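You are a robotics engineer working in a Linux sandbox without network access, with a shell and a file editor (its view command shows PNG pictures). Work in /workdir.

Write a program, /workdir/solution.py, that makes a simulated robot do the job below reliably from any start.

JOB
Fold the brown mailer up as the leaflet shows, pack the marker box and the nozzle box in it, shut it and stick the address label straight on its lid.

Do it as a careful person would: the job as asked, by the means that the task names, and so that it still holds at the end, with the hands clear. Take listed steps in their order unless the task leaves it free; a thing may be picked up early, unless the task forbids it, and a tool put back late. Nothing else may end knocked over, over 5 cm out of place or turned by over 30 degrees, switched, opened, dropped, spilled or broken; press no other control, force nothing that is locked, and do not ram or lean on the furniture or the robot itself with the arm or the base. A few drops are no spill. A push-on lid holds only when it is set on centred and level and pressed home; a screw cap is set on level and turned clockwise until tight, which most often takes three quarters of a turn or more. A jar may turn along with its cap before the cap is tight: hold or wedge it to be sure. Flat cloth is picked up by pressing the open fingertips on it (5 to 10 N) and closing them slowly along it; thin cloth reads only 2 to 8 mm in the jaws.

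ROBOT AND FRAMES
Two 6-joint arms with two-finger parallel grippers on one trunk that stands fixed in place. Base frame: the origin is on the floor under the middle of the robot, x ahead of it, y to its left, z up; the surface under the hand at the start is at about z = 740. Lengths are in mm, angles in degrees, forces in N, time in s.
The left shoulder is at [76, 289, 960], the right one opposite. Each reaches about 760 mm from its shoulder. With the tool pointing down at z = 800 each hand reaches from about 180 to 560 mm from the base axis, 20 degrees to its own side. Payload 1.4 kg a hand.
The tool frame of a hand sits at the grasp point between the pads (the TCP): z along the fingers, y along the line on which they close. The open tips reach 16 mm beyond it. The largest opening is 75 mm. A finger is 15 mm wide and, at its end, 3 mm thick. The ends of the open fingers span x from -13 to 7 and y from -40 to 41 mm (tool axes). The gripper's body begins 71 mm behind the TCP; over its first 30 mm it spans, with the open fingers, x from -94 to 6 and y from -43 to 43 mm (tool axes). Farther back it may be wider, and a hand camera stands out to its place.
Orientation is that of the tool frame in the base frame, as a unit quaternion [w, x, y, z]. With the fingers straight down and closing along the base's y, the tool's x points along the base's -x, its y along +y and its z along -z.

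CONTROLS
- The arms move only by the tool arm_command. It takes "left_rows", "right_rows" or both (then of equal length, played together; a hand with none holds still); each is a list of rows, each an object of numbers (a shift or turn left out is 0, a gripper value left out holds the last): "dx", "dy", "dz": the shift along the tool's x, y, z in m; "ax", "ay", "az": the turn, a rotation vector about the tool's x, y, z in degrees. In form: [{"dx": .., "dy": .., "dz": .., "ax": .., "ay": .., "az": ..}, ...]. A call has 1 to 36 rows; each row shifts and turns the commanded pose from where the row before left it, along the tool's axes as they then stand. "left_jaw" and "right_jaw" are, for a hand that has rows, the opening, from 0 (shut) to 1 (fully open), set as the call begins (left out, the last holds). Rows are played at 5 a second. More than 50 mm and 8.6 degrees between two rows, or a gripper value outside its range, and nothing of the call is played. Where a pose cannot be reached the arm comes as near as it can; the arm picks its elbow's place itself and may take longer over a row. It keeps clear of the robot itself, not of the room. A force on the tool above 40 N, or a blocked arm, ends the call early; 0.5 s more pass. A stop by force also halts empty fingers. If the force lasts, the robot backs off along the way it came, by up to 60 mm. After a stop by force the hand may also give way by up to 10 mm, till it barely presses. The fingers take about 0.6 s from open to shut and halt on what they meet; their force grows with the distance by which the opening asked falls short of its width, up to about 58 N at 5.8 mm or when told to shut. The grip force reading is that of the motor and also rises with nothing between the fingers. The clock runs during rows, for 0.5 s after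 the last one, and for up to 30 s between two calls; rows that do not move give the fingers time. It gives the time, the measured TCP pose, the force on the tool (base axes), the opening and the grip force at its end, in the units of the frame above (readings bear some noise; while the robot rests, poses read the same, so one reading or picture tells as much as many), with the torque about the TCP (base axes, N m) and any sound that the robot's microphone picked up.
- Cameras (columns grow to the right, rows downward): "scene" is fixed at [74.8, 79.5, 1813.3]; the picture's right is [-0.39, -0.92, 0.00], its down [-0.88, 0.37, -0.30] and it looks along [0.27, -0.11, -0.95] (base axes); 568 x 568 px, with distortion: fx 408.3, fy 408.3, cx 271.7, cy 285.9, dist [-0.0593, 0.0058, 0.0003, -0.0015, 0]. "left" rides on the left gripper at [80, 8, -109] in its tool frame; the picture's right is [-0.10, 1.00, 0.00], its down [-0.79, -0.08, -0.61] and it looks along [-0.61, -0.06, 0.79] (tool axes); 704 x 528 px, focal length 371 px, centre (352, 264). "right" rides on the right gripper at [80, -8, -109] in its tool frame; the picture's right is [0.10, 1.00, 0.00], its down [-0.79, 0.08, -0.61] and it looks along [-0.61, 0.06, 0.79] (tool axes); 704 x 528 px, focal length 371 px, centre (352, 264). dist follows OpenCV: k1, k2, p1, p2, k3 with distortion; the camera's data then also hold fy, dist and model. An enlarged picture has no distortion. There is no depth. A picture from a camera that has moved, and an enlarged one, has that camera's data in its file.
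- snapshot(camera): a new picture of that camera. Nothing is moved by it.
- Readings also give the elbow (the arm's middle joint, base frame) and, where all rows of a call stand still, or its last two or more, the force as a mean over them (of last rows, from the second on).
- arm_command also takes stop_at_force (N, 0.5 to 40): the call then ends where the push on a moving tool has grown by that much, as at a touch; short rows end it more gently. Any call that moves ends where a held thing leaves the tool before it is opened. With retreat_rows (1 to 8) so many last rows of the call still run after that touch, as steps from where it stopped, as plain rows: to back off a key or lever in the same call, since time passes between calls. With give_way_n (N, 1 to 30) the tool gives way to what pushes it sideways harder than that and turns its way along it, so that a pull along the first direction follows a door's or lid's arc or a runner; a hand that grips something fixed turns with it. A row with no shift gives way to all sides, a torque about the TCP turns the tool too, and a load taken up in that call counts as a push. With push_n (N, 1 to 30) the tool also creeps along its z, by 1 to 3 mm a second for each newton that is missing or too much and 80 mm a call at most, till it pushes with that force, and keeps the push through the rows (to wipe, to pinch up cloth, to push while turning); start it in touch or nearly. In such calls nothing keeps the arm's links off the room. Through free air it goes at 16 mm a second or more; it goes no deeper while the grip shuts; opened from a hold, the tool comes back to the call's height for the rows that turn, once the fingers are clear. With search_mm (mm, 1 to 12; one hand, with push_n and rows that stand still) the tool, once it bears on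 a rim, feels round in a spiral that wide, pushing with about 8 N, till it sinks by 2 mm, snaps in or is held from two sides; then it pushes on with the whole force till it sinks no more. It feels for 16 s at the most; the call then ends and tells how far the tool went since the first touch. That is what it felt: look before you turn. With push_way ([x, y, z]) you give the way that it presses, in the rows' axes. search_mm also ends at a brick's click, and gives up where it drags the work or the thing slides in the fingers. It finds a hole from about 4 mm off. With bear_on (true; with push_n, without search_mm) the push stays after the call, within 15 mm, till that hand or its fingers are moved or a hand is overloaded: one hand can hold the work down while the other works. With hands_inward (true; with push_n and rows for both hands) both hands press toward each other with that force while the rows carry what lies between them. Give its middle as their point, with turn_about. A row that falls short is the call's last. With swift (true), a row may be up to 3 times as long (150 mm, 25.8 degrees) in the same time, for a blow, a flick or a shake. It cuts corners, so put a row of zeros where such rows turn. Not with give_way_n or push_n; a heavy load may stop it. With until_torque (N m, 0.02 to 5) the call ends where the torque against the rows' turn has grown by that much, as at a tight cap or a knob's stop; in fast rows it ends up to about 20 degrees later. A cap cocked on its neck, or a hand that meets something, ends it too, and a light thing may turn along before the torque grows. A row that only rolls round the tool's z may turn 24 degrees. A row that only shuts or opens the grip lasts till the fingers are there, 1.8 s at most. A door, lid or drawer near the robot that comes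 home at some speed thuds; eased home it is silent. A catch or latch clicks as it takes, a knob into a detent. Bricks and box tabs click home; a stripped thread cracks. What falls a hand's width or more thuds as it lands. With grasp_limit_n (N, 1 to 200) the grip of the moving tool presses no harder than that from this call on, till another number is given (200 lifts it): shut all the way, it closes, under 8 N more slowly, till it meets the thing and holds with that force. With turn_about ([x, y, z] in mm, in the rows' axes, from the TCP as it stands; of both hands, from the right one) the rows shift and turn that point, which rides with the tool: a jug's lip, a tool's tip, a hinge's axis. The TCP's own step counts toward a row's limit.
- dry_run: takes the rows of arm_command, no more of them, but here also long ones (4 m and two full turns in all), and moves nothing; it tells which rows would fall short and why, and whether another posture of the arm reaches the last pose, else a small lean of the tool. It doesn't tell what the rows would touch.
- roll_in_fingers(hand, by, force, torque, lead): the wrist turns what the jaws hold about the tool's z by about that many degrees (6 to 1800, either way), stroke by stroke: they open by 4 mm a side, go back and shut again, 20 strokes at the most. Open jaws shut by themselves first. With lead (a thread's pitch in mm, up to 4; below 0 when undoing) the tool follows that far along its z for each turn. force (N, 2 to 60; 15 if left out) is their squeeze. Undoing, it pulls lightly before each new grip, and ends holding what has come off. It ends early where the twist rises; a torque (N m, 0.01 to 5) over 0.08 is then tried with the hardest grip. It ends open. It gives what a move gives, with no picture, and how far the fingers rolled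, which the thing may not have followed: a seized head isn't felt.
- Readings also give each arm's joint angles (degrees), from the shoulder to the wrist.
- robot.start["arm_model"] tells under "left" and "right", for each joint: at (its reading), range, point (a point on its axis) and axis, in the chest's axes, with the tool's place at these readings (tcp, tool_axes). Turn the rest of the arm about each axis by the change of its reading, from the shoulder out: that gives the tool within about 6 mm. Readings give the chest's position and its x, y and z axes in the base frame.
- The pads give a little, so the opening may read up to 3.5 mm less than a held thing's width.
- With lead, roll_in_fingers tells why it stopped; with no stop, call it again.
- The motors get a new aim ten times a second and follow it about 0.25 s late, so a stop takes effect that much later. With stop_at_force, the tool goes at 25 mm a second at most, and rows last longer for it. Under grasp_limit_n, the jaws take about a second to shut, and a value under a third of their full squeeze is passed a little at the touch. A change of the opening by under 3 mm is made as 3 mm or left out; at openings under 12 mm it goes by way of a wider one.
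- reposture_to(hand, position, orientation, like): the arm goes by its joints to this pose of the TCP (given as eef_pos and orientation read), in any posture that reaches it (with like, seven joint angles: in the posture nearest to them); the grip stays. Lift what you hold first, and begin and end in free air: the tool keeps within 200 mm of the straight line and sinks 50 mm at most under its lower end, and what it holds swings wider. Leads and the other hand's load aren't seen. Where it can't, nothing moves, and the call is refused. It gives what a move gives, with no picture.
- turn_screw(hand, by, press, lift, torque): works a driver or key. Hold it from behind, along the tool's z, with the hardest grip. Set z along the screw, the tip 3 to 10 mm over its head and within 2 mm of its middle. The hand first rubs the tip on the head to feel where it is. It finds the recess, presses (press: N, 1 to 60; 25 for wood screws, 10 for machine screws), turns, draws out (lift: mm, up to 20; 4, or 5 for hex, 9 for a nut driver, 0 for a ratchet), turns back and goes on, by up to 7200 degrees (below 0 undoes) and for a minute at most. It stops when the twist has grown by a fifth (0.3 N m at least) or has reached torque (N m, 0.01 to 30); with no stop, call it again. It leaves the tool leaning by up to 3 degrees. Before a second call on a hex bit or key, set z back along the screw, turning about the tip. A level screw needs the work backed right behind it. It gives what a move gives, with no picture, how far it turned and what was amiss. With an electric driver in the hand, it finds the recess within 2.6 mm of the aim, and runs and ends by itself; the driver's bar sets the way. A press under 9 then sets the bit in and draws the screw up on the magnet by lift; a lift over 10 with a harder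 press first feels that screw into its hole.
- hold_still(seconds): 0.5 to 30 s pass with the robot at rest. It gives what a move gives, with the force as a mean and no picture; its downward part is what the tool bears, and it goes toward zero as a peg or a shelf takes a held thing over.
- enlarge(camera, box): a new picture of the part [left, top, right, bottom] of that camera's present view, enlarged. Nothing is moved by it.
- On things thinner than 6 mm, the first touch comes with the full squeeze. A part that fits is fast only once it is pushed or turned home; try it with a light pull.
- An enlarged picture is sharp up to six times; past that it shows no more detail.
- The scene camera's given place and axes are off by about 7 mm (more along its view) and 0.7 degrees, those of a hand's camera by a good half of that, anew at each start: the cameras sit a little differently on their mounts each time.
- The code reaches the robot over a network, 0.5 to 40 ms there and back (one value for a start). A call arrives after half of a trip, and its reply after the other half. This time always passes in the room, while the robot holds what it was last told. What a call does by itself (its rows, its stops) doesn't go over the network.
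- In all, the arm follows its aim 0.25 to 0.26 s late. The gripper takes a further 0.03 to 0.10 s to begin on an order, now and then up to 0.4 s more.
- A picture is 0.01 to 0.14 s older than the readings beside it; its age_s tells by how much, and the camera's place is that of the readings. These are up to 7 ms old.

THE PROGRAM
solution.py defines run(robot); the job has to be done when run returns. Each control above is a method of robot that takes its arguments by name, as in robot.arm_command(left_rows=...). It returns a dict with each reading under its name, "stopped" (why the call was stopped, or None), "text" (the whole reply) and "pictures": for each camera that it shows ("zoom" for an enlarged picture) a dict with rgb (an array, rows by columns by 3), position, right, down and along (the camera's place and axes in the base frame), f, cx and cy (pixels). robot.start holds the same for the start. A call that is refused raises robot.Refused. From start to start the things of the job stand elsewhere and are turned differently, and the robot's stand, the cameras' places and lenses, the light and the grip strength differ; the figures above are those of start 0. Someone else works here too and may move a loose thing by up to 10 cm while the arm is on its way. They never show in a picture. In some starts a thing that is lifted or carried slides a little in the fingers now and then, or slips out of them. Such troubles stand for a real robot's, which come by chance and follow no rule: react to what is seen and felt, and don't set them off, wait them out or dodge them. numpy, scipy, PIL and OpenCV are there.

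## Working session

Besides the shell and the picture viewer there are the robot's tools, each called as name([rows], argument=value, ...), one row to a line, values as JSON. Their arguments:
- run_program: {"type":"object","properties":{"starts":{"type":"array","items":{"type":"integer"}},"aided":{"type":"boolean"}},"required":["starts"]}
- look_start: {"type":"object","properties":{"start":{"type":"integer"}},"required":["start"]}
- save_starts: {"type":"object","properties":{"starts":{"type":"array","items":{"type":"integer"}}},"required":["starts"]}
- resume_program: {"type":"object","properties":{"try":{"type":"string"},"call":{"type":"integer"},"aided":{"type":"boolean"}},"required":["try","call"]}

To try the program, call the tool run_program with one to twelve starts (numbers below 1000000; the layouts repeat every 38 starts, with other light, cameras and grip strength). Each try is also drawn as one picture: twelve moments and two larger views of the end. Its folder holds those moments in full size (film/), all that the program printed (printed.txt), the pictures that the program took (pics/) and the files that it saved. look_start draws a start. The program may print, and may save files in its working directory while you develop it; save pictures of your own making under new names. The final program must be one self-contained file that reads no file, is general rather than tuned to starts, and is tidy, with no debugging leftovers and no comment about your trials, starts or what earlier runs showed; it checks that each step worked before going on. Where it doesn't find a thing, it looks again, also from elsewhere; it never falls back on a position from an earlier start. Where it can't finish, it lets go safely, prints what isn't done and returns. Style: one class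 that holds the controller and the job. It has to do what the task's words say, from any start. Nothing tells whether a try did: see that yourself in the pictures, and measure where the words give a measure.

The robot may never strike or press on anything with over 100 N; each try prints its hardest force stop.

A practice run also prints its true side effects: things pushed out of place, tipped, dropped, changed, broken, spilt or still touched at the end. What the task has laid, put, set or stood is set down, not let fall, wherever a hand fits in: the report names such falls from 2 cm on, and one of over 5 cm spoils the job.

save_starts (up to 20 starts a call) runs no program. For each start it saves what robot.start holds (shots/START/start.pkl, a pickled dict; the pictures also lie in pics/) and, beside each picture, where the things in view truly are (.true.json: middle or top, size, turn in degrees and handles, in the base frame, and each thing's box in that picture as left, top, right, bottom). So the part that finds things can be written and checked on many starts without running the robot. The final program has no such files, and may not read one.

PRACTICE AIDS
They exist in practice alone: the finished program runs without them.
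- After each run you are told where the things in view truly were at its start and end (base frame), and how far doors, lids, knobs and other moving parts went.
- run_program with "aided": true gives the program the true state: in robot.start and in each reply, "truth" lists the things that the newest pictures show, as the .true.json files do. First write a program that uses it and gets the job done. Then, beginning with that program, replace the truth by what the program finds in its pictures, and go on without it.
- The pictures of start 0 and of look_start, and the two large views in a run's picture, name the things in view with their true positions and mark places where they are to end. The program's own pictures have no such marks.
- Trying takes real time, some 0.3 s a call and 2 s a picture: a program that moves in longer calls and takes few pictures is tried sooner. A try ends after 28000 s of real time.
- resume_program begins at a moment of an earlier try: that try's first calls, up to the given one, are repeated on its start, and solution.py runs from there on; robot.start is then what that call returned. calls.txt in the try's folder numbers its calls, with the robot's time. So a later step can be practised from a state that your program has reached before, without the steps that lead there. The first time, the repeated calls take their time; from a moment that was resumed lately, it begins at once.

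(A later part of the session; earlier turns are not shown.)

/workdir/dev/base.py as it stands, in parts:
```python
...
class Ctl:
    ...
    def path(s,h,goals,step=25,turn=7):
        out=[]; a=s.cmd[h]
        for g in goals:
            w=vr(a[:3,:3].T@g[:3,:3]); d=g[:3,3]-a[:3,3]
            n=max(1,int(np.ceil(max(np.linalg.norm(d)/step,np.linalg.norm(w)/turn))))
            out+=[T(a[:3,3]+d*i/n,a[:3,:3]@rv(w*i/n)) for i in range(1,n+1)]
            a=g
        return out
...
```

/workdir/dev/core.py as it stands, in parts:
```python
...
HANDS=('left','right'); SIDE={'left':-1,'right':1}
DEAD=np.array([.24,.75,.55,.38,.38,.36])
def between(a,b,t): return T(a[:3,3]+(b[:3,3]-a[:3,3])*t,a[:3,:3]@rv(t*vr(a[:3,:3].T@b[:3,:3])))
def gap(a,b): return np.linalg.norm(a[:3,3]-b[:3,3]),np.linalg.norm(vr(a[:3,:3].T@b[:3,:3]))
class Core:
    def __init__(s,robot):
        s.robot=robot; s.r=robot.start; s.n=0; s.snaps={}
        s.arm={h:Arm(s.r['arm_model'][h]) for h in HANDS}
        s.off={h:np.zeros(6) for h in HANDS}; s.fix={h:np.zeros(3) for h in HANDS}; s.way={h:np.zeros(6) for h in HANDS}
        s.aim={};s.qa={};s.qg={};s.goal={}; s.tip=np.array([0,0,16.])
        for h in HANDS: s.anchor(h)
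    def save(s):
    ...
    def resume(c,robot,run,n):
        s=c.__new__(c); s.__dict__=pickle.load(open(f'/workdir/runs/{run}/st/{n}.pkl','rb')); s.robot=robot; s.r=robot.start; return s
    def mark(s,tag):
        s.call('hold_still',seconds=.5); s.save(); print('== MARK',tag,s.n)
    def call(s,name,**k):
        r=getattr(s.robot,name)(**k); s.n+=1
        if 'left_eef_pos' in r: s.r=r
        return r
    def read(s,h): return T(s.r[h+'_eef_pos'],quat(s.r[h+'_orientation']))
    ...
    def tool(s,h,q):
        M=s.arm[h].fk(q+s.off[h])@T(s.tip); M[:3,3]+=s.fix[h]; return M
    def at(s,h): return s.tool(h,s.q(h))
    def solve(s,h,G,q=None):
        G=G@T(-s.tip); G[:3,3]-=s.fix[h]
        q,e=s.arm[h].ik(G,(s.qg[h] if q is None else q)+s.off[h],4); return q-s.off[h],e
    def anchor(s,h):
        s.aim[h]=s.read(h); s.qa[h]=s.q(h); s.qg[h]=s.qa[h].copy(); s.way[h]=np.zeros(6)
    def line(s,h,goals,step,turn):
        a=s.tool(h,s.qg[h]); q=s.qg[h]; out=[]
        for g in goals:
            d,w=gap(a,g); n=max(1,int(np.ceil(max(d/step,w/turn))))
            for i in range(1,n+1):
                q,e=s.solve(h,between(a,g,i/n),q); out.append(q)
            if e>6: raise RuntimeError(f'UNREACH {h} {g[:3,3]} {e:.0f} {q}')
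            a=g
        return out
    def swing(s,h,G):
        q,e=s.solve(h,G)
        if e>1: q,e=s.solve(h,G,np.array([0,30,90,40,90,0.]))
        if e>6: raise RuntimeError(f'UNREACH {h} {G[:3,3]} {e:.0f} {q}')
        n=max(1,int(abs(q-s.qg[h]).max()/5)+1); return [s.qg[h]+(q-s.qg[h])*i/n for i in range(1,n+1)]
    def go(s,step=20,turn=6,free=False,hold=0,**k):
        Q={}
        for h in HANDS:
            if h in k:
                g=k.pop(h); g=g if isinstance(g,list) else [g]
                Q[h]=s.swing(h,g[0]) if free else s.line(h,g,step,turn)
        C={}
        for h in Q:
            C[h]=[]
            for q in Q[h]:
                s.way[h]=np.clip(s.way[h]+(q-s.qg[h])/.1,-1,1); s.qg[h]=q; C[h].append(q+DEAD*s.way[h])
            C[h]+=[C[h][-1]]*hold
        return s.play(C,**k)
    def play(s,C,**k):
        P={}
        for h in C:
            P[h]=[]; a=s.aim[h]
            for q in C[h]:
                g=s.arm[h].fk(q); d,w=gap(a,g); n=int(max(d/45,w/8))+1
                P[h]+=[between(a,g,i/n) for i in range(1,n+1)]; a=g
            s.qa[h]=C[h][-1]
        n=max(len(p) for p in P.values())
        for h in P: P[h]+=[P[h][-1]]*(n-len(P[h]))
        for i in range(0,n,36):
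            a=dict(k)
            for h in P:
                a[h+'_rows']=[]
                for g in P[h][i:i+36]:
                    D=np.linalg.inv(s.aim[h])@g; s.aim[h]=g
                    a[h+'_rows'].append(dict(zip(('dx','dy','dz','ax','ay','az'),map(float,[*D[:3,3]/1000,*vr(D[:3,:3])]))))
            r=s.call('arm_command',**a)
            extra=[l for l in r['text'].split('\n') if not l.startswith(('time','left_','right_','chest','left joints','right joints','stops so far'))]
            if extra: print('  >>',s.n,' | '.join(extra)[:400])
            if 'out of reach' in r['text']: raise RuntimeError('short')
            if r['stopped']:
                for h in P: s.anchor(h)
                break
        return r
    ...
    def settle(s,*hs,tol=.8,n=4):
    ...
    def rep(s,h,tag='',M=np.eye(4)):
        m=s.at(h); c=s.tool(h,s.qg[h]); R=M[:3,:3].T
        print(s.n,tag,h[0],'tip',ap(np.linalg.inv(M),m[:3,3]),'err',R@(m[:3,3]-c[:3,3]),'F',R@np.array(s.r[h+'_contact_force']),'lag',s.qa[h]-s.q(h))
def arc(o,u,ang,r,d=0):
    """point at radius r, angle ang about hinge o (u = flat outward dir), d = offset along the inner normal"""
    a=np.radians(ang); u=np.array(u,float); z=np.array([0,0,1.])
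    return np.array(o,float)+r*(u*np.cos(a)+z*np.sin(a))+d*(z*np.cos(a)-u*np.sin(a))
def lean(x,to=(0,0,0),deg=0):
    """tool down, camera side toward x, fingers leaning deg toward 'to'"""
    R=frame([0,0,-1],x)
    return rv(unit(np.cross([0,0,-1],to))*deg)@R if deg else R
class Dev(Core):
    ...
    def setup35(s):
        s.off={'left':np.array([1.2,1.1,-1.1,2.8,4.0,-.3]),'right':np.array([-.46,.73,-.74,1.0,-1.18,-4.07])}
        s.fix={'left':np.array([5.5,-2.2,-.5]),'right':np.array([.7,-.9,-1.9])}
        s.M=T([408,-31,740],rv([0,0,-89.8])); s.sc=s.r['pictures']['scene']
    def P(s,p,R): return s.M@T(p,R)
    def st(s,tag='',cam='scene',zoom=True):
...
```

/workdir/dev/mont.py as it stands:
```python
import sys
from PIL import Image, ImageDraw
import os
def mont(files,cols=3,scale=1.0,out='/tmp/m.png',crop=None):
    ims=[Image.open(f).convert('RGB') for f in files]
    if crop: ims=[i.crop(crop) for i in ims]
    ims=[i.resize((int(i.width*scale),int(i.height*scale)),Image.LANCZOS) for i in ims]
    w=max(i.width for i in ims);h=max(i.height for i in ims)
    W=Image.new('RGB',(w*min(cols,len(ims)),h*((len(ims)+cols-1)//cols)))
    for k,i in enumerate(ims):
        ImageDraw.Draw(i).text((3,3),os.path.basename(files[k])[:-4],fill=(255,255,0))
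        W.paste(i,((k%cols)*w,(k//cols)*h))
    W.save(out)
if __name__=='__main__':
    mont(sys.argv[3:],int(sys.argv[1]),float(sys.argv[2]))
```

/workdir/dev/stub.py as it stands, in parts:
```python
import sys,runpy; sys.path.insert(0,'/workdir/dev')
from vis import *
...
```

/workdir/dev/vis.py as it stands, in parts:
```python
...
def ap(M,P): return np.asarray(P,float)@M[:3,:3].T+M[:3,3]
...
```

```bash
cd /workdir; head -5 runs/013_start35/calls.txt; tail -1 runs/013_start35/calls.txt
python3 - <<'E'
s=open('dev/core.py').read()
a=s.index("    def line("); b=s.index("    def play(")
s=s[:a]+'''    def line(s,h,goals,step,turn):
        a=s.tool(h,s.qg[h]); q=s.qg[h]; fa=s.load[h]; out=[]
        for g in goals:
            g,f=g if isinstance(g,tuple) else (g,np.zeros(3)); f=np.array(f,float)
            d,w=gap(a,g); n=max(1,int(np.ceil(max(d/step,w/turn,np.linalg.norm(f-fa)/(step/5))-.01)))
            for i in range(1,n+1):
                q,e=s.solve(h,between(a,g,i/n),q); out.append((q,fa+(f-fa)*i/n))
            if e>6: raise RuntimeError(f'UNREACH {h} {g[:3,3]} {e:.0f} {q}')
            a=g; fa=f
        return out
    def swing(s,h,G):
        q,e=s.solve(h,G)
        if e>1: q,e=s.solve(h,G,np.array([0,30,90,40,90,0.]))
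        if e>6: raise RuntimeError(f'UNREACH {h} {G[:3,3]} {e:.0f} {q}')
        n=max(1,int(abs(q-s.qg[h]).max()/5)+1); return [(s.qg[h]+(q-s.qg[h])*i/n,np.zeros(3)) for i in range(1,n+1)]
    def bend(s,h,q,f):
        M,P,A=s.arm[h].fk(q,True)
        return np.degrees(np.cross(A,ap(M,s.tip)-P)@f/1000/STIFF)
    def go(s,step=20,turn=6,free=False,hold=0,**k):
        Q={}
        for h in HANDS:
            if h in k:
                g=k.pop(h); g=g if isinstance(g,list) else [g]
                Q[h]=s.swing(h,g[0]) if free else s.line(h,g,step,turn)
        C={}
        for h in Q:
            C[h]=[]; last=s.qg[h]+s.bend(h,s.qg[h],s.load[h])
            for q,f in Q[h]:
                n=q+s.bend(h,q,f); s.way[h]=np.clip(s.way[h]+(n-last)/.1,-1,1); last=n
                s.qg[h]=q; s.load[h]=f; C[h].append(n+DEAD*s.way[h])
            C[h]+=[C[h][-1]]*hold
        return s.play(C,**k)
'''+s[b:]
s=s.replace("DEAD=np","STIFF=np.array([80,80,80,10,10,10.])\nDEAD=np").replace("s.aim={};","s.load={};s.aim={};").replace("s.way[h]=np.zeros(6)\n","s.way[h]=np.zeros(6); s.load[h]=np.zeros(3)\n")
s=s.replace("for h in P: s.anchor(h)","for h in HANDS: s.anchor(h)")
s=s.replace("    def P(s,p,R): return s.M@T(p,R)","    def P(s,p,R,f=None): return s.M@T(p,R) if f is None else (s.M@T(p,R),s.M[:3,:3]@f)")
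open('dev/core.py','w').write(s)
E
cat > solution.py <<'E'
import sys; sys.path.insert(0,'/workdir/dev')
from core import *
def run(robot):
    c=Dev(robot); c.setup35(); P=c.P; M=c.M
    RL=lean([-1,0,0],[1,0,0],20);RR=lean([1,0,0],[0,1,0],20)
    c.go(left=P([-20,10,80],RL),right=P([50,-140,100],RR),free=True,left_jaw=1,right_jaw=0)
    c.go(left=[P([-20,10,10],RL)]); c.go(left=[P([-20,10,3],RL),P([-20,10,2],RL,[0,0,-18])],step=10); c.rep('left','',M)
    c.mark('hold')
    for deg,jaw,pre in ((20,0,6),(30,20,8)):
        RR=lean([1,0,0],[0,1,0],deg); X=35
        c.go(right=P([X,-130,25],RR)); c.jaw('right',jaw)
        sg=-np.sign(RR[1,1]); Q=lambda p,f=(0,0,0):(P(p,RR)@T([0,-sg*jaw/2,0]),M[:3,:3]@f)
        c.go(right=Q([X,-125,6]),step=5); c.settle('right')
        c.go(right=Q([X,-125,0],[0,0,-1.5]),step=2); c.rep('right','',M)
        c.go(right=Q([X,-122,0],[0,pre,-1]),step=5); c.rep('right','',M)
        for z in (1,2,3,4):
            c.go(right=Q([X,-122,z],[0,pre,z]),step=2); c.rep('right',z,M)
        c.st('edge','right')
        c.go(right=Q([X,-100,25],[0,0,0]),step=3); c.rep('right','',M); c.st('20','right')
        c.go(right=Q([X,-140,25])); c.st('rel','right')
        c.mark('')
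E
python3 dev/stub.py 35 | tail -1
```

```text
1 3.4 s arm_command
2 5.2 s arm_command
3 6.3 s hold_still
4 7.4 s arm_command
5 9.0 s arm_command
46 51.9 s hold_still
== MARK  34
```

run_program(starts=[35], aided=true)

```text
start 35: the program ran to its end; ended at 48 s after 39 calls; force stops 0; side effects: parcel is still touched; picture: runs/014_start35/film.png
truly, at the start (base frame, mm): brown mailer middle [408.0, -31.0, 741.0], turned -90.0 degrees; marker box middle [412.0, 330.0, 758.0], turned 32.0 degrees; brown mailer inside top [412.0, -31.0, 743.0], turned -90.0 degrees; nozzle box middle [483.0, 375.0, 758.0], turned 32.0 degrees; address label middle [463.0, -379.0, 815.0], turned -95.0 degrees; brown mailer right front ear middle [321.0, -147.0, 741.0], turned to -0.0 degrees (shut 90.0, open 0.0); brown mailer front wall middle [319.0, -32.0, 741.0], turned to 0.0 degrees (shut 90.0, open 0.0); brown mailer right outer wall middle [408.0, -157.0, 741.0], turned to -0.0 degrees (shut 90.0, open 0.0); brown mailer right wall top middle [409.0, -193.0, 741.0], turned to 0.0 degrees (shut 90.0, open 0.0); brown mailer right inner wall middle [409.0, -228.0, 741.0], turned to 0.0 degrees (shut 90.0, open 0.0); brown mailer left front ear middle [320.0, 83.0, 741.0], turned to -0.0 degrees (shut 90.0, open 0.0); brown mailer left wall top middle [407.0, 131.0, 741.0], turned to 0.0 degrees (shut 90.0, open 0.0); brown mailer left inner wall middle [407.0, 166.0, 741.0], turned to 0.0 degrees (shut 90.0, open 0.0); brown mailer left outer wall middle [407.0, 95.0, 741.0], turned to -0.0 degrees (shut 90.0, open 0.0); brown mailer right back ear middle [496.0, -146.0, 741.0], turned to 0.0 degrees (shut 90.0, open 0.0); brown mailer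 back wall middle [497.0, -31.0, 741.0], turned to -0.0 degrees (shut 90.0, open 0.0)
truly, at the end (base frame, mm): brown mailer middle [408.0, -31.0, 741.0], turned -90.0 degrees; marker box middle [412.0, 330.0, 758.0], turned 32.0 degrees; brown mailer inside top [412.0, -31.0, 743.0], turned -90.0 degrees; nozzle box middle [483.0, 375.0, 758.0], turned 32.0 degrees; address label middle [463.0, -379.0, 815.0], turned -95.0 degrees; brown mailer front wall middle [319.0, -32.0, 742.0], turned to 0.2 degrees (shut 90.0, open 0.0); brown mailer back wall middle [497.0, -31.0, 741.0], turned to 0.0 degrees (shut 90.0, open 0.0); brown mailer left outer wall middle [407.0, 95.0, 741.0], turned to 0.0 degrees (shut 90.0, open 0.0); brown mailer right front ear middle [321.0, -147.0, 742.0], turned to 0.0 degrees (shut 90.0, open 0.0); brown mailer left back ear middle [495.0, 84.0, 742.0], turned to 0.0 degrees (shut 90.0, open 0.0); brown mailer left front ear middle [320.0, 83.0, 742.0], turned to 0.0 degrees (shut 90.0, open 0.0); brown mailer left wall top middle [407.0, 131.0, 742.0], turned to -0.0 degrees (shut 90.0, open 0.0); brown mailer right outer wall middle [408.0, -157.0, 741.0], turned to 0.0 degrees (shut 90.0, open 0.0); brown mailer right back ear middle [496.0, -146.0, 742.0], turned to 0.0 degrees (shut 90.0, open 0.0); brown mailer lid middle [584.0, -30.0, 742.0], turned to -0.0 degrees (shut 90.0, open 0.0); brown mailer left inner wall middle [407.0, 166.0, 742.0], turned to -0.0 degrees (shut 90.0, open 0.0)
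truly, parts that move: brown mailer right front ear turns from 90 (shut) to 0 (open) degrees: -0 at the start, -0 to -0 on the way, 0 at the end; brown mailer front wall turns from 90 (shut) to 0 (open) degrees: 0 at the start, 0 to 0.5 on the way, 0.2 at the end; brown mailer right outer wall turns from 90 (shut) to 0 (open) degrees: -0 at the start, -0 to -0 on the way, 0 at the end; brown mailer right wall top turns from 90 (shut) to 0 (open) degrees: 0 at the start, 0 to 0 on the way, -0 at the end; brown mailer right inner wall turns from 90 (shut) to 0 (open) degrees: 0 at the start, 0 to 0 on the way, 0 at the end; brown mailer left front ear turns from 90 (shut) to 0 (open) degrees: -0 at the start, -0 to -0 on the way, 0 at the end; brown mailer left wall top turns from 90 (shut) to 0 (open) degrees: 0 at the start, 0 to 0 on the way, -0 at the end; brown mailer left inner wall turns from 90 (shut) to 0 (open) degrees: 0 at the start, 0 to 0 on the way, -0 at the end
3  l tip [-25.1   5.2  -2.5] err [-5.1 -4.8 -4.5] F [ 1.5  0.6 19.6] lag [-0.   6.3  3.6  3.8  2.4 -0.3]
== MARK hold 4
11  r tip [  38.8 -128.3   -1.3] err [ 3.8 -3.3 -1.3] F [ 1.2 -2.1  5.4] lag [-0.2  1.1  0.3 -0.8 -0.7  0.3]
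12  r tip [  35.8 -121.1    2. ] err [0.8 0.9 2. ] F [ 0.8 -6.3  0.4] lag [-1.3 -0.6 -1.6 -4.5  4.2 -1.6]
13 1 r tip [ 25.4 -94.9  15.7] err [-9.6 27.1 14.7] F [-0.4 -0.5 -0.9] lag [-0.2 -0.8 -0.1 -1.7  1.4 -0.7]
14 2 r tip [ 24.6 -89.5  21.2] err [-10.4  32.5  19.2] F [-1.3  0.1 -1.7] lag [-0.2 -0.7 -0.3 -0.6  0.5 -0.1]
15 3 r tip [ 23.1 -87.6  24.1] err [-11.9  34.4  21.1] F [ 0.5 -0.2 -1.7] lag [-0.2 -0.8 -0.2 -0.6  0.7 -0.3]
16 4 r tip [ 21.1 -84.6  28.6] err [-13.9  37.4  24.6] F [-0.1  0.7 -1.7] lag [-0.2 -0.6 -0.3 -0.1  0.6 -0.1]
17 edge  | M (array([0., 0., 1.]), -90.0, 0)
18  r tip [ 33.7 -99.4  27. ] err [-1.3  0.6  2. ] F [ 1.3  1.2 -1.3] lag [-0.3 -0.4 -0.5  0.4 -0.4 -0.2]
19 20  | M (array([0., 0., 1.]), -90.0, 0)
21 rel  | M (array([0., 0., 1.]), -90.0, 0)
== MARK  22
28  r tip [  38.  -119.5    5.1] err [ 3.  -3.2  0. ] F [ 0.7 -0.8  5.5] lag [-0.3  1.4  0.4 -1.  -0.9  0.2]
29  r tip [ 24.2 -85.   23.9] err [-10.8  28.4  18.9] F [0.7 0.1 0. ] lag [-0.5 -0.5 -0.3 -1.   0.6 -0.4]
30 1 r tip [ 21.6 -78.6  31.1] err [-13.4  34.7  25.1] F [-0.6  0.1 -0.5] lag [-0.3 -0.6 -0.  -0.8  0.6 -0.1]
31 2 r tip [ 21.9 -76.8  33.6] err [-13.1  36.6  26.6] F [ 0.7 -0.1 -1.9] lag [-0.2 -0.8 -0.2 -0.3  0.5 -0.2]
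32 3 r tip [ 21.6 -75.1  38. ] err [-13.4  38.2  30. ] F [-0.6  0.2 -0.4] lag [-0.2 -0.6 -0.3 -0.1  0.5 -0.4]
33 4 r tip [ 21.5 -73.8  41.4] err [-13.5  39.6  32.4] F [ 0.6 -0.3 -1. ] lag [-0.3 -0.7 -0.3 -0.1  0.6 -0.3]
34 edge  | M (array([0., 0., 1.]), -90.0, 0)
35  r tip [ 33.8 -90.9  31. ] err [-1.2  0.4  1.1] F [ 0.3 -0.6 -1.6] lag [-0.3 -0.6 -0.6  0.5 -0.4 -0.2]
36 20  | M (array([0., 0., 1.]), -90.0, 0)
38 rel  | M (array([0., 0., 1.]), -90.0, 0)
== MARK  39
```

```bash
cd /workdir; cat > solution.py <<'E'
import sys; sys.path.insert(0,'/workdir/dev')
from core import *
def run(robot):
    c=Dev.resume(robot,'014_start35',4); P=c.P; M=c.M
    for deg,jaw,pre in ((25,14,5),):
        RR=lean([1,0,0],[0,1,0],deg); X=35
        c.go(right=P([X,-130,25],RR)); c.jaw('right',jaw)
        sg=-np.sign(RR[1,1]); Q=lambda p,f=(0,0,0):(P(p,RR)@T([0,-sg*jaw/2,0]),M[:3,:3]@f)
        def z(t):
            c.rep('right',t,M); r=c.call('enlarge',camera='right',box=[295,160,415,250]); print('   ',[t['now'] for t in r['truth'] if 'front wall' in t['name']])
        c.go(right=Q([X,-123,6]),step=5); c.settle('right')
        c.go(right=Q([X,-123,0],[0,0,-1.5]),step=2); z('down')
        c.go(right=Q([X,-122,-1],[0,pre,-3]),step=3); z('pre')
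        for f in (-2,-1,0,1,2,3):
            c.go(right=Q([X,-122,-1],[0,pre,f]),step=1); z(f)
E
```

```text
(no output)
```

resume_program(try="014_start35", call=4, aided=true)

```text
start 35: the program ran to its end; ended at 27 s after 19 calls; force stops 0; side effects: parcel is still touched; parcel front is still touched; picture: runs/015_start35/film.png
truly, at the start (base frame, mm): brown mailer middle [408.0, -31.0, 741.0], turned -90.0 degrees; marker box middle [412.0, 330.0, 758.0], turned 32.0 degrees; brown mailer inside top [412.0, -31.0, 743.0], turned -90.0 degrees; nozzle box middle [483.0, 375.0, 758.0], turned 32.0 degrees; address label middle [463.0, -379.0, 815.0], turned -95.0 degrees; brown mailer right front ear middle [321.0, -147.0, 741.0], turned to -0.0 degrees (shut 90.0, open 0.0); brown mailer front wall middle [319.0, -32.0, 741.0], turned to 0.0 degrees (shut 90.0, open 0.0); brown mailer right outer wall middle [408.0, -157.0, 741.0], turned to -0.0 degrees (shut 90.0, open 0.0); brown mailer right wall top middle [409.0, -193.0, 741.0], turned to 0.0 degrees (shut 90.0, open 0.0); brown mailer right inner wall middle [409.0, -228.0, 741.0], turned to 0.0 degrees (shut 90.0, open 0.0); brown mailer left front ear middle [320.0, 83.0, 741.0], turned to -0.0 degrees (shut 90.0, open 0.0); brown mailer left wall top middle [407.0, 131.0, 741.0], turned to 0.0 degrees (shut 90.0, open 0.0); brown mailer left inner wall middle [407.0, 166.0, 741.0], turned to 0.0 degrees (shut 90.0, open 0.0); brown mailer left outer wall middle [407.0, 95.0, 741.0], turned to -0.0 degrees (shut 90.0, open 0.0); brown mailer right back ear middle [496.0, -146.0, 741.0], turned to 0.0 degrees (shut 90.0, open 0.0); brown mailer back wall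 middle [497.0, -31.0, 741.0], turned to -0.0 degrees (shut 90.0, open 0.0)
truly, at the end (base frame, mm): brown mailer middle [408.0, -31.0, 741.0], turned -90.0 degrees; marker box middle [412.0, 330.0, 758.0], turned 32.0 degrees; brown mailer inside top [412.0, -31.0, 743.0], turned -90.0 degrees; nozzle box middle [483.0, 375.0, 758.0], turned 32.0 degrees; address label middle [463.0, -379.0, 815.0], turned -95.0 degrees; brown mailer front wall middle [319.0, -32.0, 742.0], turned to 1.4 degrees (shut 90.0, open 0.0); brown mailer back wall middle [497.0, -31.0, 741.0], turned to 0.0 degrees (shut 90.0, open 0.0); brown mailer right front ear middle [321.0, -147.0, 742.0], turned to 0.0 degrees (shut 90.0, open 0.0); brown mailer left outer wall middle [408.0, 95.0, 741.0], turned to 0.0 degrees (shut 90.0, open 0.0); brown mailer left back ear middle [495.0, 84.0, 741.0], turned to 0.0 degrees (shut 90.0, open 0.0); brown mailer left front ear middle [320.0, 83.0, 742.0], turned to 0.0 degrees (shut 90.0, open 0.0); brown mailer left wall top middle [407.0, 131.0, 742.0], turned to -0.0 degrees (shut 90.0, open 0.0); brown mailer right outer wall middle [409.0, -157.0, 741.0], turned to 0.0 degrees (shut 90.0, open 0.0); brown mailer right back ear middle [496.0, -146.0, 742.0], turned to 0.0 degrees (shut 90.0, open 0.0); brown mailer lid middle [585.0, -30.0, 742.0], turned to -0.0 degrees (shut 90.0, open 0.0); brown mailer left inner wall middle [407.0, 166.0, 742.0], turned to -0.0 degrees (shut 90.0, open 0.0)
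truly, parts that move: brown mailer right front ear turns from 90 (shut) to 0 (open) degrees: -0 at the start, -0 to -0 on the way, 0 at the end; brown mailer front wall turns from 90 (shut) to 0 (open) degrees: 0 at the start, 0 to 1.4 on the way, 1.4 at the end; brown mailer right outer wall turns from 90 (shut) to 0 (open) degrees: -0 at the start, -0 to -0 on the way, 0 at the end; brown mailer right wall top turns from 90 (shut) to 0 (open) degrees: 0 at the start, 0 to 0 on the way, 0 at the end; brown mailer right inner wall turns from 90 (shut) to 0 (open) degrees: 0 at the start, 0 to 0 on the way, 0 at the end; brown mailer left front ear turns from 90 (shut) to 0 (open) degrees: -0 at the start, -0 to -0 on the way, 0 at the end; brown mailer left wall top turns from 90 (shut) to 0 (open) degrees: 0 at the start, 0 to 0 on the way, -0 at the end; brown mailer left inner wall turns from 90 (shut) to 0 (open) degrees: 0 at the start, 0 to 0 on the way, -0 at the end
8 down r tip [  35.7 -119.2    2.8] err [ 0.7 -2.5 -0.2] F [-0.9 -0.7  4.9] lag [-0.4  1.1  0.8 -0.9 -0.8  0.2]
    [0.0]
10 pre r tip [  33.6 -114.4    3.2] err [-1.4  1.2  1.2] F [ 2.  -6.5  4.8] lag [-1.   1.1 -0.7 -3.5  2.7 -0.8]
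    [0.0]
12 -2 r tip [  33.4 -114.1    3.9] err [-1.6  1.6  1.9] F [-0.4 -4.2  0.7] lag [-1.  -0.5 -0.8 -3.6  3.  -1. ]
    [0.0]
14 -1 r tip [  33.5 -113.9    3.9] err [-1.5  1.8  1.9] F [-0.2 -5.  -0.1] lag [-1.  -0.7 -0.9 -3.7  3.5 -1.1]
    [0.0]
16 0 r tip [  33.5 -113.6    4.1] err [-1.5  2.   2.1] F [ 0.4 -5.5 -1. ] lag [-1.  -0.9 -1.1 -3.7  4.  -1.1]
    [0.1]
18 1 r tip [  33.5 -113.5    4.3] err [-1.5  2.1  2.3] F [ 1.6 -6.8 -1.9] lag [-1.  -1.  -1.2 -3.8  4.5 -1.2]
    [0.1]
20 2 r tip [  33.6 -113.2    5.3] err [-1.4  2.4  3.4] F [-1.  -6.7 -1.3] lag [-0.9 -1.1 -1.3 -4.1  5.  -1.3]
    [0.9]
22 3 r tip [  33.6 -112.8    5.9] err [-1.4  2.8  4. ] F [ 1.  -5.9 -1.5] lag [-0.9 -1.3 -1.3 -4.4  5.4 -1.5]
    [1.4]
```

```bash
cd /workdir; python3 dev/mont.py 4 0.55 runs/015_start35/pics/*zoom.png
```

```text
(no output)
```

View /tmp/m.png

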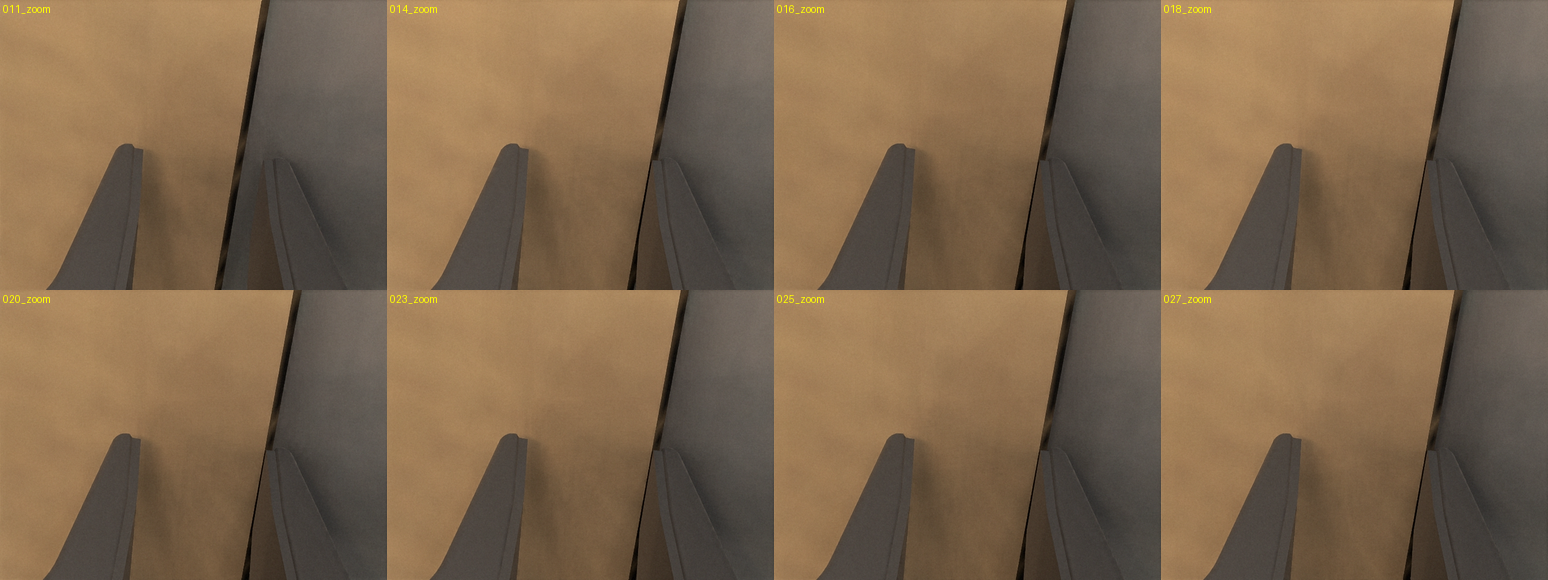

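```bash
cd /workdir
cat > solution.py <<'E'
import sys; sys.path.insert(0,'/workdir/dev')
from core import *
def run(robot):
    c=Dev.resume(robot,'014_start35',4); P=c.P; M=c.M
    deg,jaw,pre=25,14,5
    RR=lean([1,0,0],[0,1,0],deg); X=35
    c.go(right=P([X,-130,25],RR)); c.jaw('right',jaw)
    sg=-np.sign(RR[1,1]); Q=lambda p,f=(0,0,0):(P(p,RR)@T([0,-sg*jaw/2,0]),M[:3,:3]@f)
    def z(t):
        c.rep('right',t,M); c.st(t,'right')
    c.go(right=Q([X,-123,6]),step=5); c.settle('right')
    c.go(right=Q([X,-123,0],[0,0,-1.5]),step=2)
    c.go(right=Q([X,-122,-1],[0,pre,-3]),step=3)
    c.go(right=Q([X,-122,-1],[0,pre,3]),step=1.5); z('lift')
    o=[X,-56.4,1.3];u=[0,-1,0]
    for a in (10,20,30,40):
        c.go(right=Q(arc(o,u,a,65),arc([0,0,0],u,a,-pre,2.5)),step=2); z(a)
    c.go(right=Q(arc(o,u,45,52,-3),arc([0,0,0],u,45,0,2)),step=2); z(45)
    c.go(right=Q(arc(o,u,20,52,-3)),step=4); c.go(right=Q(arc(o,u,20,85,-3)),step=4); z('rel')
    c.mark('45')
    jaw=0; c.jaw('right',0)
    for top in (90,120,150):
        c.go(right=[Q([X,-135,5]),Q([X,-110,5])],step=6)
        c.go(right=[Q(arc(o,u,a,50,-4),arc([0,0,0],u,a,0,1.5)) for a in range(15,top+1,15)],step=6); z(top)
        c.go(right=[Q(arc(o,u,a,50,-4)) for a in range(top,29,-15)]+[Q([X,-140,30])],step=10); c.st('rel','right')
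        c.call('hold_still',seconds=10); c.st('rel+10','right')
E
```

```text
(no output)
```

resume_program(try="014_start35", call=4, aided=true)

```text
start 35: the program crashed; ended at 45 s after 24 calls; force stops 0; side effects: parcel is still touched; picture: runs/016_start35/film.png
truly, at the start (base frame, mm): brown mailer middle [408.0, -31.0, 741.0], turned -90.0 degrees; marker box middle [412.0, 330.0, 758.0], turned 32.0 degrees; brown mailer inside top [412.0, -31.0, 743.0], turned -90.0 degrees; nozzle box middle [483.0, 375.0, 758.0], turned 32.0 degrees; address label middle [463.0, -379.0, 815.0], turned -95.0 degrees; brown mailer right front ear middle [321.0, -147.0, 741.0], turned to -0.0 degrees (shut 90.0, open 0.0); brown mailer front wall middle [319.0, -32.0, 741.0], turned to 0.0 degrees (shut 90.0, open 0.0); brown mailer right outer wall middle [408.0, -157.0, 741.0], turned to -0.0 degrees (shut 90.0, open 0.0); brown mailer right wall top middle [409.0, -193.0, 741.0], turned to 0.0 degrees (shut 90.0, open 0.0); brown mailer right inner wall middle [409.0, -228.0, 741.0], turned to 0.0 degrees (shut 90.0, open 0.0); brown mailer left front ear middle [320.0, 83.0, 741.0], turned to -0.0 degrees (shut 90.0, open 0.0); brown mailer left wall top middle [407.0, 131.0, 741.0], turned to 0.0 degrees (shut 90.0, open 0.0); brown mailer left inner wall middle [407.0, 166.0, 741.0], turned to 0.0 degrees (shut 90.0, open 0.0); brown mailer left outer wall middle [407.0, 95.0, 741.0], turned to -0.0 degrees (shut 90.0, open 0.0); brown mailer right back ear middle [496.0, -146.0, 741.0], turned to 0.0 degrees (shut 90.0, open 0.0); brown mailer back wall middle [497.0, -31.0, 741.0], turned to -0.0 degrees (shut 90.0, open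 0.0)
truly, at the end (base frame, mm): brown mailer middle [408.0, -31.0, 741.0], turned -90.0 degrees; marker box middle [412.0, 330.0, 758.0], turned 32.0 degrees; brown mailer inside top [412.0, -31.0, 743.0], turned -90.0 degrees; nozzle box middle [483.0, 375.0, 758.0], turned 32.0 degrees; address label middle [463.0, -379.0, 815.0], turned -95.0 degrees; brown mailer front wall middle [319.0, -32.0, 742.0], turned to 0.2 degrees (shut 90.0, open 0.0); brown mailer back wall middle [497.0, -31.0, 741.0], turned to 0.0 degrees (shut 90.0, open 0.0); brown mailer left outer wall middle [407.0, 95.0, 741.0], turned to 0.0 degrees (shut 90.0, open 0.0); brown mailer right front ear middle [321.0, -147.0, 742.0], turned to 0.0 degrees (shut 90.0, open 0.0); brown mailer left back ear middle [495.0, 84.0, 742.0], turned to 0.0 degrees (shut 90.0, open 0.0); brown mailer left front ear middle [320.0, 83.0, 742.0], turned to 0.0 degrees (shut 90.0, open 0.0); brown mailer right outer wall middle [409.0, -157.0, 741.0], turned to 0.0 degrees (shut 90.0, open 0.0); brown mailer left wall top middle [407.0, 131.0, 742.0], turned to -0.0 degrees (shut 90.0, open 0.0); brown mailer right wall top middle [409.0, -193.0, 742.0], turned to -0.0 degrees (shut 90.0, open 0.0); brown mailer right back ear middle [496.0, -146.0, 742.0], turned to 0.0 degrees (shut 90.0, open 0.0); brown mailer lid middle [585.0, -30.0, 742.0], turned to -0.0 degrees (shut 90.0, open 0.0)
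truly, parts that move: brown mailer right front ear turns from 90 (shut) to 0 (open) degrees: -0 at the start, -0 to -0 on the way, 0 at the end; brown mailer front wall turns from 90 (shut) to 0 (open) degrees: 0 at the start, 0 to 0.8 on the way, 0.2 at the end; brown mailer right outer wall turns from 90 (shut) to 0 (open) degrees: -0 at the start, -0 to -0 on the way, 0 at the end; brown mailer right wall top turns from 90 (shut) to 0 (open) degrees: 0 at the start, 0 to 0 on the way, -0 at the end; brown mailer right inner wall turns from 90 (shut) to 0 (open) degrees: 0 at the start, 0 to 0 on the way, 0 at the end; brown mailer left front ear turns from 90 (shut) to 0 (open) degrees: -0 at the start, -0 to -0 on the way, 0 at the end; brown mailer left wall top turns from 90 (shut) to 0 (open) degrees: 0 at the start, 0 to 0 on the way, -0 at the end; brown mailer left inner wall turns from 90 (shut) to 0 (open) degrees: 0 at the start, 0 to 0 on the way, -0 at the end
10 lift r tip [  34.6 -112.9    5.5] err [-0.4  2.7  3.6] F [ 0.2 -6.6 -2.3] lag [-0.8 -1.4 -1.2 -4.6  5.4 -1.5]
11 lift  | M (array([0., 0., 1.]), -90.0, 0)
12 10 r tip [ 25.3 -89.7  31.8] err [-9.7 24.4 16.3] F [-0.8  0.3 -1.1] lag [-0.1 -0.5 -0.4 -0.6  1.  -0.4]
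13 10  | M (array([0., 0., 1.]), -90.0, 0)
14 20 r tip [ 24.5 -84.1  42. ] err [-10.5  27.1  15.5] F [ 0.5  0.2 -1.2] lag [-0.  -0.6 -0.5  0.6  0.3 -0. ]
15 20  | M (array([0., 0., 1.]), -90.0, 0)
16 30 r tip [ 25.7 -81.1  50.8] err [-9.3 25.3 14.1] F [-0.7 -0.5 -0.1] lag [-0.2 -0.5 -0.6  0.8 -0.3 -0.3]
17 30  | M (array([0., 0., 1.]), -90.0, 0)
18 40 r tip [ 27.5 -77.9  58.1] err [-7.6 22.  12.1] F [ 1.8 -1.1 -1.3] lag [-0.4 -0.4 -0.6  0.5 -0.4 -0.1]
19 40  | M (array([0., 0., 1.]), -90.0, 0)
20 45 r tip [ 31.9 -78.7  46.2] err [-3.1 10.3  7.3] F [ 0.8 -1.5  0.7] lag [-0.2  0.7 -0.4  0.1 -0.4 -0.1]
21 45  | M (array([0., 0., 1.]), -90.0, 0)
23 rel r tip [  36.1 -131.4   31. ] err [ 1.  -0.5  0.5] F [-1.1  0.5 -1. ] lag [ 0.3 -0.6  0.6 -0.   0.5  0.4]
24 rel  | M (array([0., 0., 1.]), -90.0, 0)
== MARK 45 25
  >> 28 right hand out of reach, approached as far as the arm can: row 16 (row 16: the arm would meet the other arm; short by 4.0 mm and 0.0 degrees)
Traceback (most recent call last):
  File "solution.py", line 24, in run
    c.go(right=[Q(arc(o,u,a,50,-4),arc([0,0,0],u,a,0,1.5)) for a in range(15,top+1,15)],step=6); z(top)
    ~~~~^^^^^^^^^^^^^^^^^^^^^^^^^^^^^^^^^^^^^^^^^^^^^^^^^^^^^^^^^^^^^^^^^^^^^^^^^^^^^^^^^^^^^^^
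  File "/workdir/dev/core.py", line 67, in go
    return s.play(C,**k)
           ~~~~~~^^^^^^^
  File "/workdir/dev/core.py", line 88, in play
    if 'out of reach' in r['text']: raise RuntimeError('short')
                                    ^^^^^^^^^^^^^^^^^^^^^^^^^^^
RuntimeError: short
```

```bash
cd /workdir; python3 dev/mont.py 5 0.45 $(ls runs/016_start35/pics/*right.png | tail -n +2)
```

```text
(no output)
```

View /tmp/m.png

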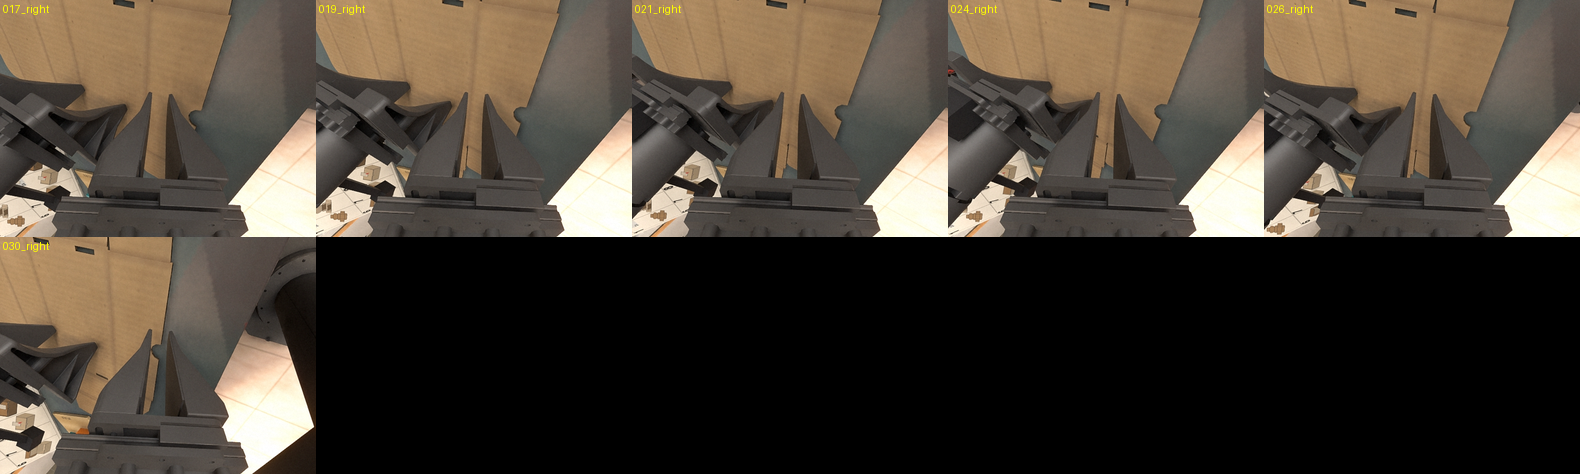

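```bash
cd /workdir; cat > solution.py <<'E'
import sys; sys.path.insert(0,'/workdir/dev')
from core import *
def trial(c,h,e,u,L,cam,deg,pre,jaw=14,mu=.6):
    P=c.P;M=c.M; u=np.array(u,float); e=np.array(e,float); z=np.array([0,0,1.]); o=e-u*L
    R=lean(cam,-u,deg); sg=np.sign(R[:,1]@u); Q=lambda p,f=(0,0,0):(P(p,R)@T([0,-sg*jaw/2,0]),M[:3,:3]@f)
    tip=lambda:ap(np.linalg.inv(M)@c.at(h),[0,sg*jaw/2,0])
    c.go(**{h:Q(e+u*8+z*25),h+'_jaw':jaw/75})
    c.go(**{h:Q(e+u*2+z*6)},step=5); c.settle(h)
    c.go(**{h:Q(e+u*2,-1.5*z)},step=2)
    c.go(**{h:[Q(e-z,-3*u-3*z),Q(e-z,-pre*u-3*z)]},step=5); t0=tip(); out=[]
    for f,a in ((0,0),(mu*pre/2,0),(mu*pre,0),(mu*pre,4),(mu*pre,10),(mu*pre,20)):
        c.go(**{h:Q(arc(o,u,a,L)-z,arc([0,0,0],u,a,-pre,f))},step=3); d=tip()-t0; F=M[:3,:3].T@c.r[h+'_contact_force']
        out.append('(%.1f,%.1f|%.0f,%.1f)'%(-d@u,d[2],F@u,-F[2]))
        if F@u<pre/3: break
    print(deg,pre,'t0 %.1f %.1f'%((t0-e)@u,t0[2]),*out); c.st('',h)
    c.go(**{h:[Q(tip()+u*25+z*5),Q(e+u*20+z*25)]},step=10)
def run(robot):
    c=Dev.resume(robot,'014_start35',4); P=c.P; M=c.M
    for deg,pre in ((10,5),(40,5),(10,10),(25,10)):
        try: trial(c,'right',[35,-121.3,0],[0,-1,0],65,[1,0,0],deg,pre,14 if deg>20 else 30)
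        except RuntimeError as e: print(e); c.anchor('right')
    c.go(left=[P([-20,10,3],lean([-1,0,0],[1,0,0],20)),P([-150,0,100],lean([0,-1,0]))]); RR=lean([1,0,0],[-1,0,0],20)
    c.go(right=[P([30,-60,60],RR)],right_jaw=1); c.go(right=[P([20,0,10],RR)]); c.go(right=[P([20,0,3],RR),P([20,0,2],RR,[0,0,-18])],step=10)
    c.mark('rhold')
    trial(c,'left',[-228,0,0],[-1,0,0],135,[0,-1,0],25,5)
    c.st('rel','left')
E
```

```text
(no output)
```

resume_program(try="014_start35", call=4, aided=true)

```text
start 35: the program ran to its end; ended at 63 s after 41 calls; force stops 0; side effects: parcel is still touched; picture: runs/017_start35/film.png
truly, at the start (base frame, mm): brown mailer middle [408.0, -31.0, 741.0], turned -90.0 degrees; marker box middle [412.0, 330.0, 758.0], turned 32.0 degrees; brown mailer inside top [412.0, -31.0, 743.0], turned -90.0 degrees; nozzle box middle [483.0, 375.0, 758.0], turned 32.0 degrees; address label middle [463.0, -379.0, 815.0], turned -95.0 degrees; brown mailer right front ear middle [321.0, -147.0, 741.0], turned to -0.0 degrees (shut 90.0, open 0.0); brown mailer front wall middle [319.0, -32.0, 741.0], turned to 0.0 degrees (shut 90.0, open 0.0); brown mailer right outer wall middle [408.0, -157.0, 741.0], turned to -0.0 degrees (shut 90.0, open 0.0); brown mailer right wall top middle [409.0, -193.0, 741.0], turned to 0.0 degrees (shut 90.0, open 0.0); brown mailer right inner wall middle [409.0, -228.0, 741.0], turned to 0.0 degrees (shut 90.0, open 0.0); brown mailer left front ear middle [320.0, 83.0, 741.0], turned to -0.0 degrees (shut 90.0, open 0.0); brown mailer left wall top middle [407.0, 131.0, 741.0], turned to 0.0 degrees (shut 90.0, open 0.0); brown mailer left inner wall middle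 [407.0, 166.0, 741.0], turned to 0.0 degrees (shut 90.0, open 0.0); brown mailer left outer wall middle [407.0, 95.0, 741.0], turned to -0.0 degrees (shut 90.0, open 0.0); brown mailer right back ear middle [496.0, -146.0, 741.0], turned to 0.0 degrees (shut 90.0, open 0.0); brown mailer back wall middle [497.0, -31.0, 741.0], turned to -0.0 degrees (shut 90.0, open 0.0)
truly, at the end (base frame, mm): brown mailer middle [413.0, -30.0, 741.0], turned -88.0 degrees; marker box middle [412.0, 330.0, 758.0], turned 32.0 degrees; brown mailer inside top [417.0, -30.0, 743.0], turned -88.0 degrees; nozzle box middle [483.0, 375.0, 758.0], turned 32.0 degrees; address label middle [463.0, -379.0, 815.0], turned -95.0 degrees; brown mailer left inner wall middle [407.0, 167.0, 742.0], turned to -0.0 degrees (shut 90.0, open 0.0); brown mailer front wall middle [325.0, -33.0, 742.0], turned to 0.9 degrees (shut 90.0, open 0.0); brown mailer left wall top middle [408.0, 131.0, 742.0], turned to -0.1 degrees (shut 90.0, open 0.0); brown mailer back wall middle [502.0, -28.0, 741.0], turned to 0.0 degrees (shut 90.0, open 0.0); brown mailer right outer wall middle [417.0, -156.0, 742.0], turned to 0.1 degrees (shut 90.0, open 0.0); brown mailer right front ear middle [329.0, -148.0, 742.0], turned to 0.0 degrees (shut 90.0, open 0.0); brown mailer left outer wall middle [409.0, 95.0, 742.0], turned to 0.1 degrees (shut 90.0, open 0.0); brown mailer right back ear middle [504.0, -143.0, 742.0], turned to 0.0 degrees (shut 90.0, open 0.0); web order board middle [452.0, 344.0, 744.0], turned 32.0 degrees; brown mailer left back ear middle [497.0, 87.0, 742.0], turned to 0.0 degrees (shut 90.0, open 0.0); brown mailer left front ear middle [322.0, 82.0, 742.0], turned to 0.0 degrees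 (shut 90.0, open 0.0)
truly, parts that move: brown mailer right front ear turns from 90 (shut) to 0 (open) degrees: -0 at the start, -0 to -0 on the way, 0 at the end; brown mailer front wall turns from 90 (shut) to 0 (open) degrees: 0 at the start, 0 to 0.9 on the way, 0.9 at the end; brown mailer right outer wall turns from 90 (shut) to 0 (open) degrees: -0 at the start, -0 to 0.1 on the way, 0.1 at the end; brown mailer right wall top turns from 90 (shut) to 0 (open) degrees: 0 at the start, 0 to 0 on the way, -0 at the end; brown mailer right inner wall turns from 90 (shut) to 0 (open) degrees: 0 at the start, 0 to 0 on the way, 0 at the end; brown mailer left front ear turns from 90 (shut) to 0 (open) degrees: -0 at the start, -0 to -0 on the way, 0 at the end; brown mailer left wall top turns from 90 (shut) to 0 (open) degrees: 0 at the start, -0.1 to 0 on the way, -0.1 at the end; brown mailer left inner wall turns from 90 (shut) to 0 (open) degrees: 0 at the start, 0 to 0 on the way, -0 at the end
  >> 6 right hand out of reach, approached as far as the arm can: row 3 (row 3: the arm would meet the other arm; short by 4.0 mm and 0.0 degrees)
short
  >> 12 right hand out of reach, approached as far as the arm can: row 1 (row 1: the arm would meet the robot's body; short by 7.0 mm and 1.0 degrees)
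short
  >> 15 right hand out of reach, approached as far as the arm can: row 1 (row 1: the arm would meet the other arm; short by 6.0 mm and 1.0 degrees)
short
25 10 t0 -3.3 1.4 (1.7,0.7|10,0.2) (2.8,1.7|9,1.1) (55.4,41.0|-0,-0.0)
27   | M (array([-1.,  5.,  1.]), -88.0, 0)
== MARK rhold 33
25 5 t0 -0.5 0.6 (19.6,9.2|1,-0.9)
43   | M (array([-1.,  5.,  1.]), -88.0, 0)
45 rel  | M (array([-1.,  5.,  1.]), -88.0, 0)
```

```bash
cd /workdir; sed -n 33p runs/017_start35/calls.txt; cat > solution.py <<'E'
import sys; sys.path.insert(0,'/workdir/dev')
from core import *
def trial(c,h,e,u,L,cam,deg,pre,jaw,names):
    P=c.P;M=c.M; u=np.array(u,float); e=np.array(e,float); z=np.array([0,0,1.]); o=e-u*L
    R=lean(cam,-u,deg); sg=np.sign(R[:,1]@u); Q=lambda p,f=(0,0,0):(P(p,R)@T([0,-sg*jaw/2,0]),M[:3,:3]@f)
    tip=lambda:ap(np.linalg.inv(M)@c.at(h),[0,sg*jaw/2,0])
    c.go(**{h:Q(e+u*8+z*25),h+'_jaw':jaw/75})
    c.go(**{h:Q(e+u*3+z*6)},step=5); c.settle(h)
    c.go(**{h:Q(e+u*3-z,-1.5*z)},step=2); t1=tip()
    c.go(**{h:[Q(e-z,-3*u-3*z),Q(e-z,-pre*u-3*z)]},step=5); t0=tip(); out=[]
    for f,a in ((-1.5,0),(0,0),(1,0),(1.5,2),(1.5,4),(1.5,7),(1.5,11),(1.5,16),(1.5,24),(1.5,34)):
        a=np.degrees(a/L)
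        c.go(**{h:Q(arc(o,u,a,L)-z,arc([0,0,0],u,a,-pre,f))},step=2); d=tip()-t0; F=M[:3,:3].T@c.r[h+'_contact_force']
        r=c.call('enlarge',camera=h,box=[230,150,480,300])
        out.append('(%.1f,%.1f|%.0f,%.1f|%s)'%(-d@u,d[2],F@u,-F[2],' '.join(str(t['now']) for n in names for t in r['truth'] if n in t['name'])))
        if -d@u>14: break
    print(deg,pre,'land %.1f %.1f t0 %.1f %.1f'%((t1-e)@u,t1[2],(t0-e)@u,t0[2]),*out)
    c.go(**{h:[Q(tip()+u*25+z*5),Q(e+u*20+z*25)]},step=10)
    return -d@u<=14
def run(robot):
    c=Dev.resume(robot,'017_start35',33); c.M=T([413,-30.3,740],rv([0,0,-88.2]))
    for deg,pre,jaw in ((8,4,60),(20,4,25),(40,4,14)):
        if trial(c,'left',[-228,0,0],[-1,0,0],135,[0,-1,0],deg,pre,jaw,['left outer','left wall top','left inner']): break
    c.st('rel','left')
E
```

```text
33 50.0 s hold_still
```

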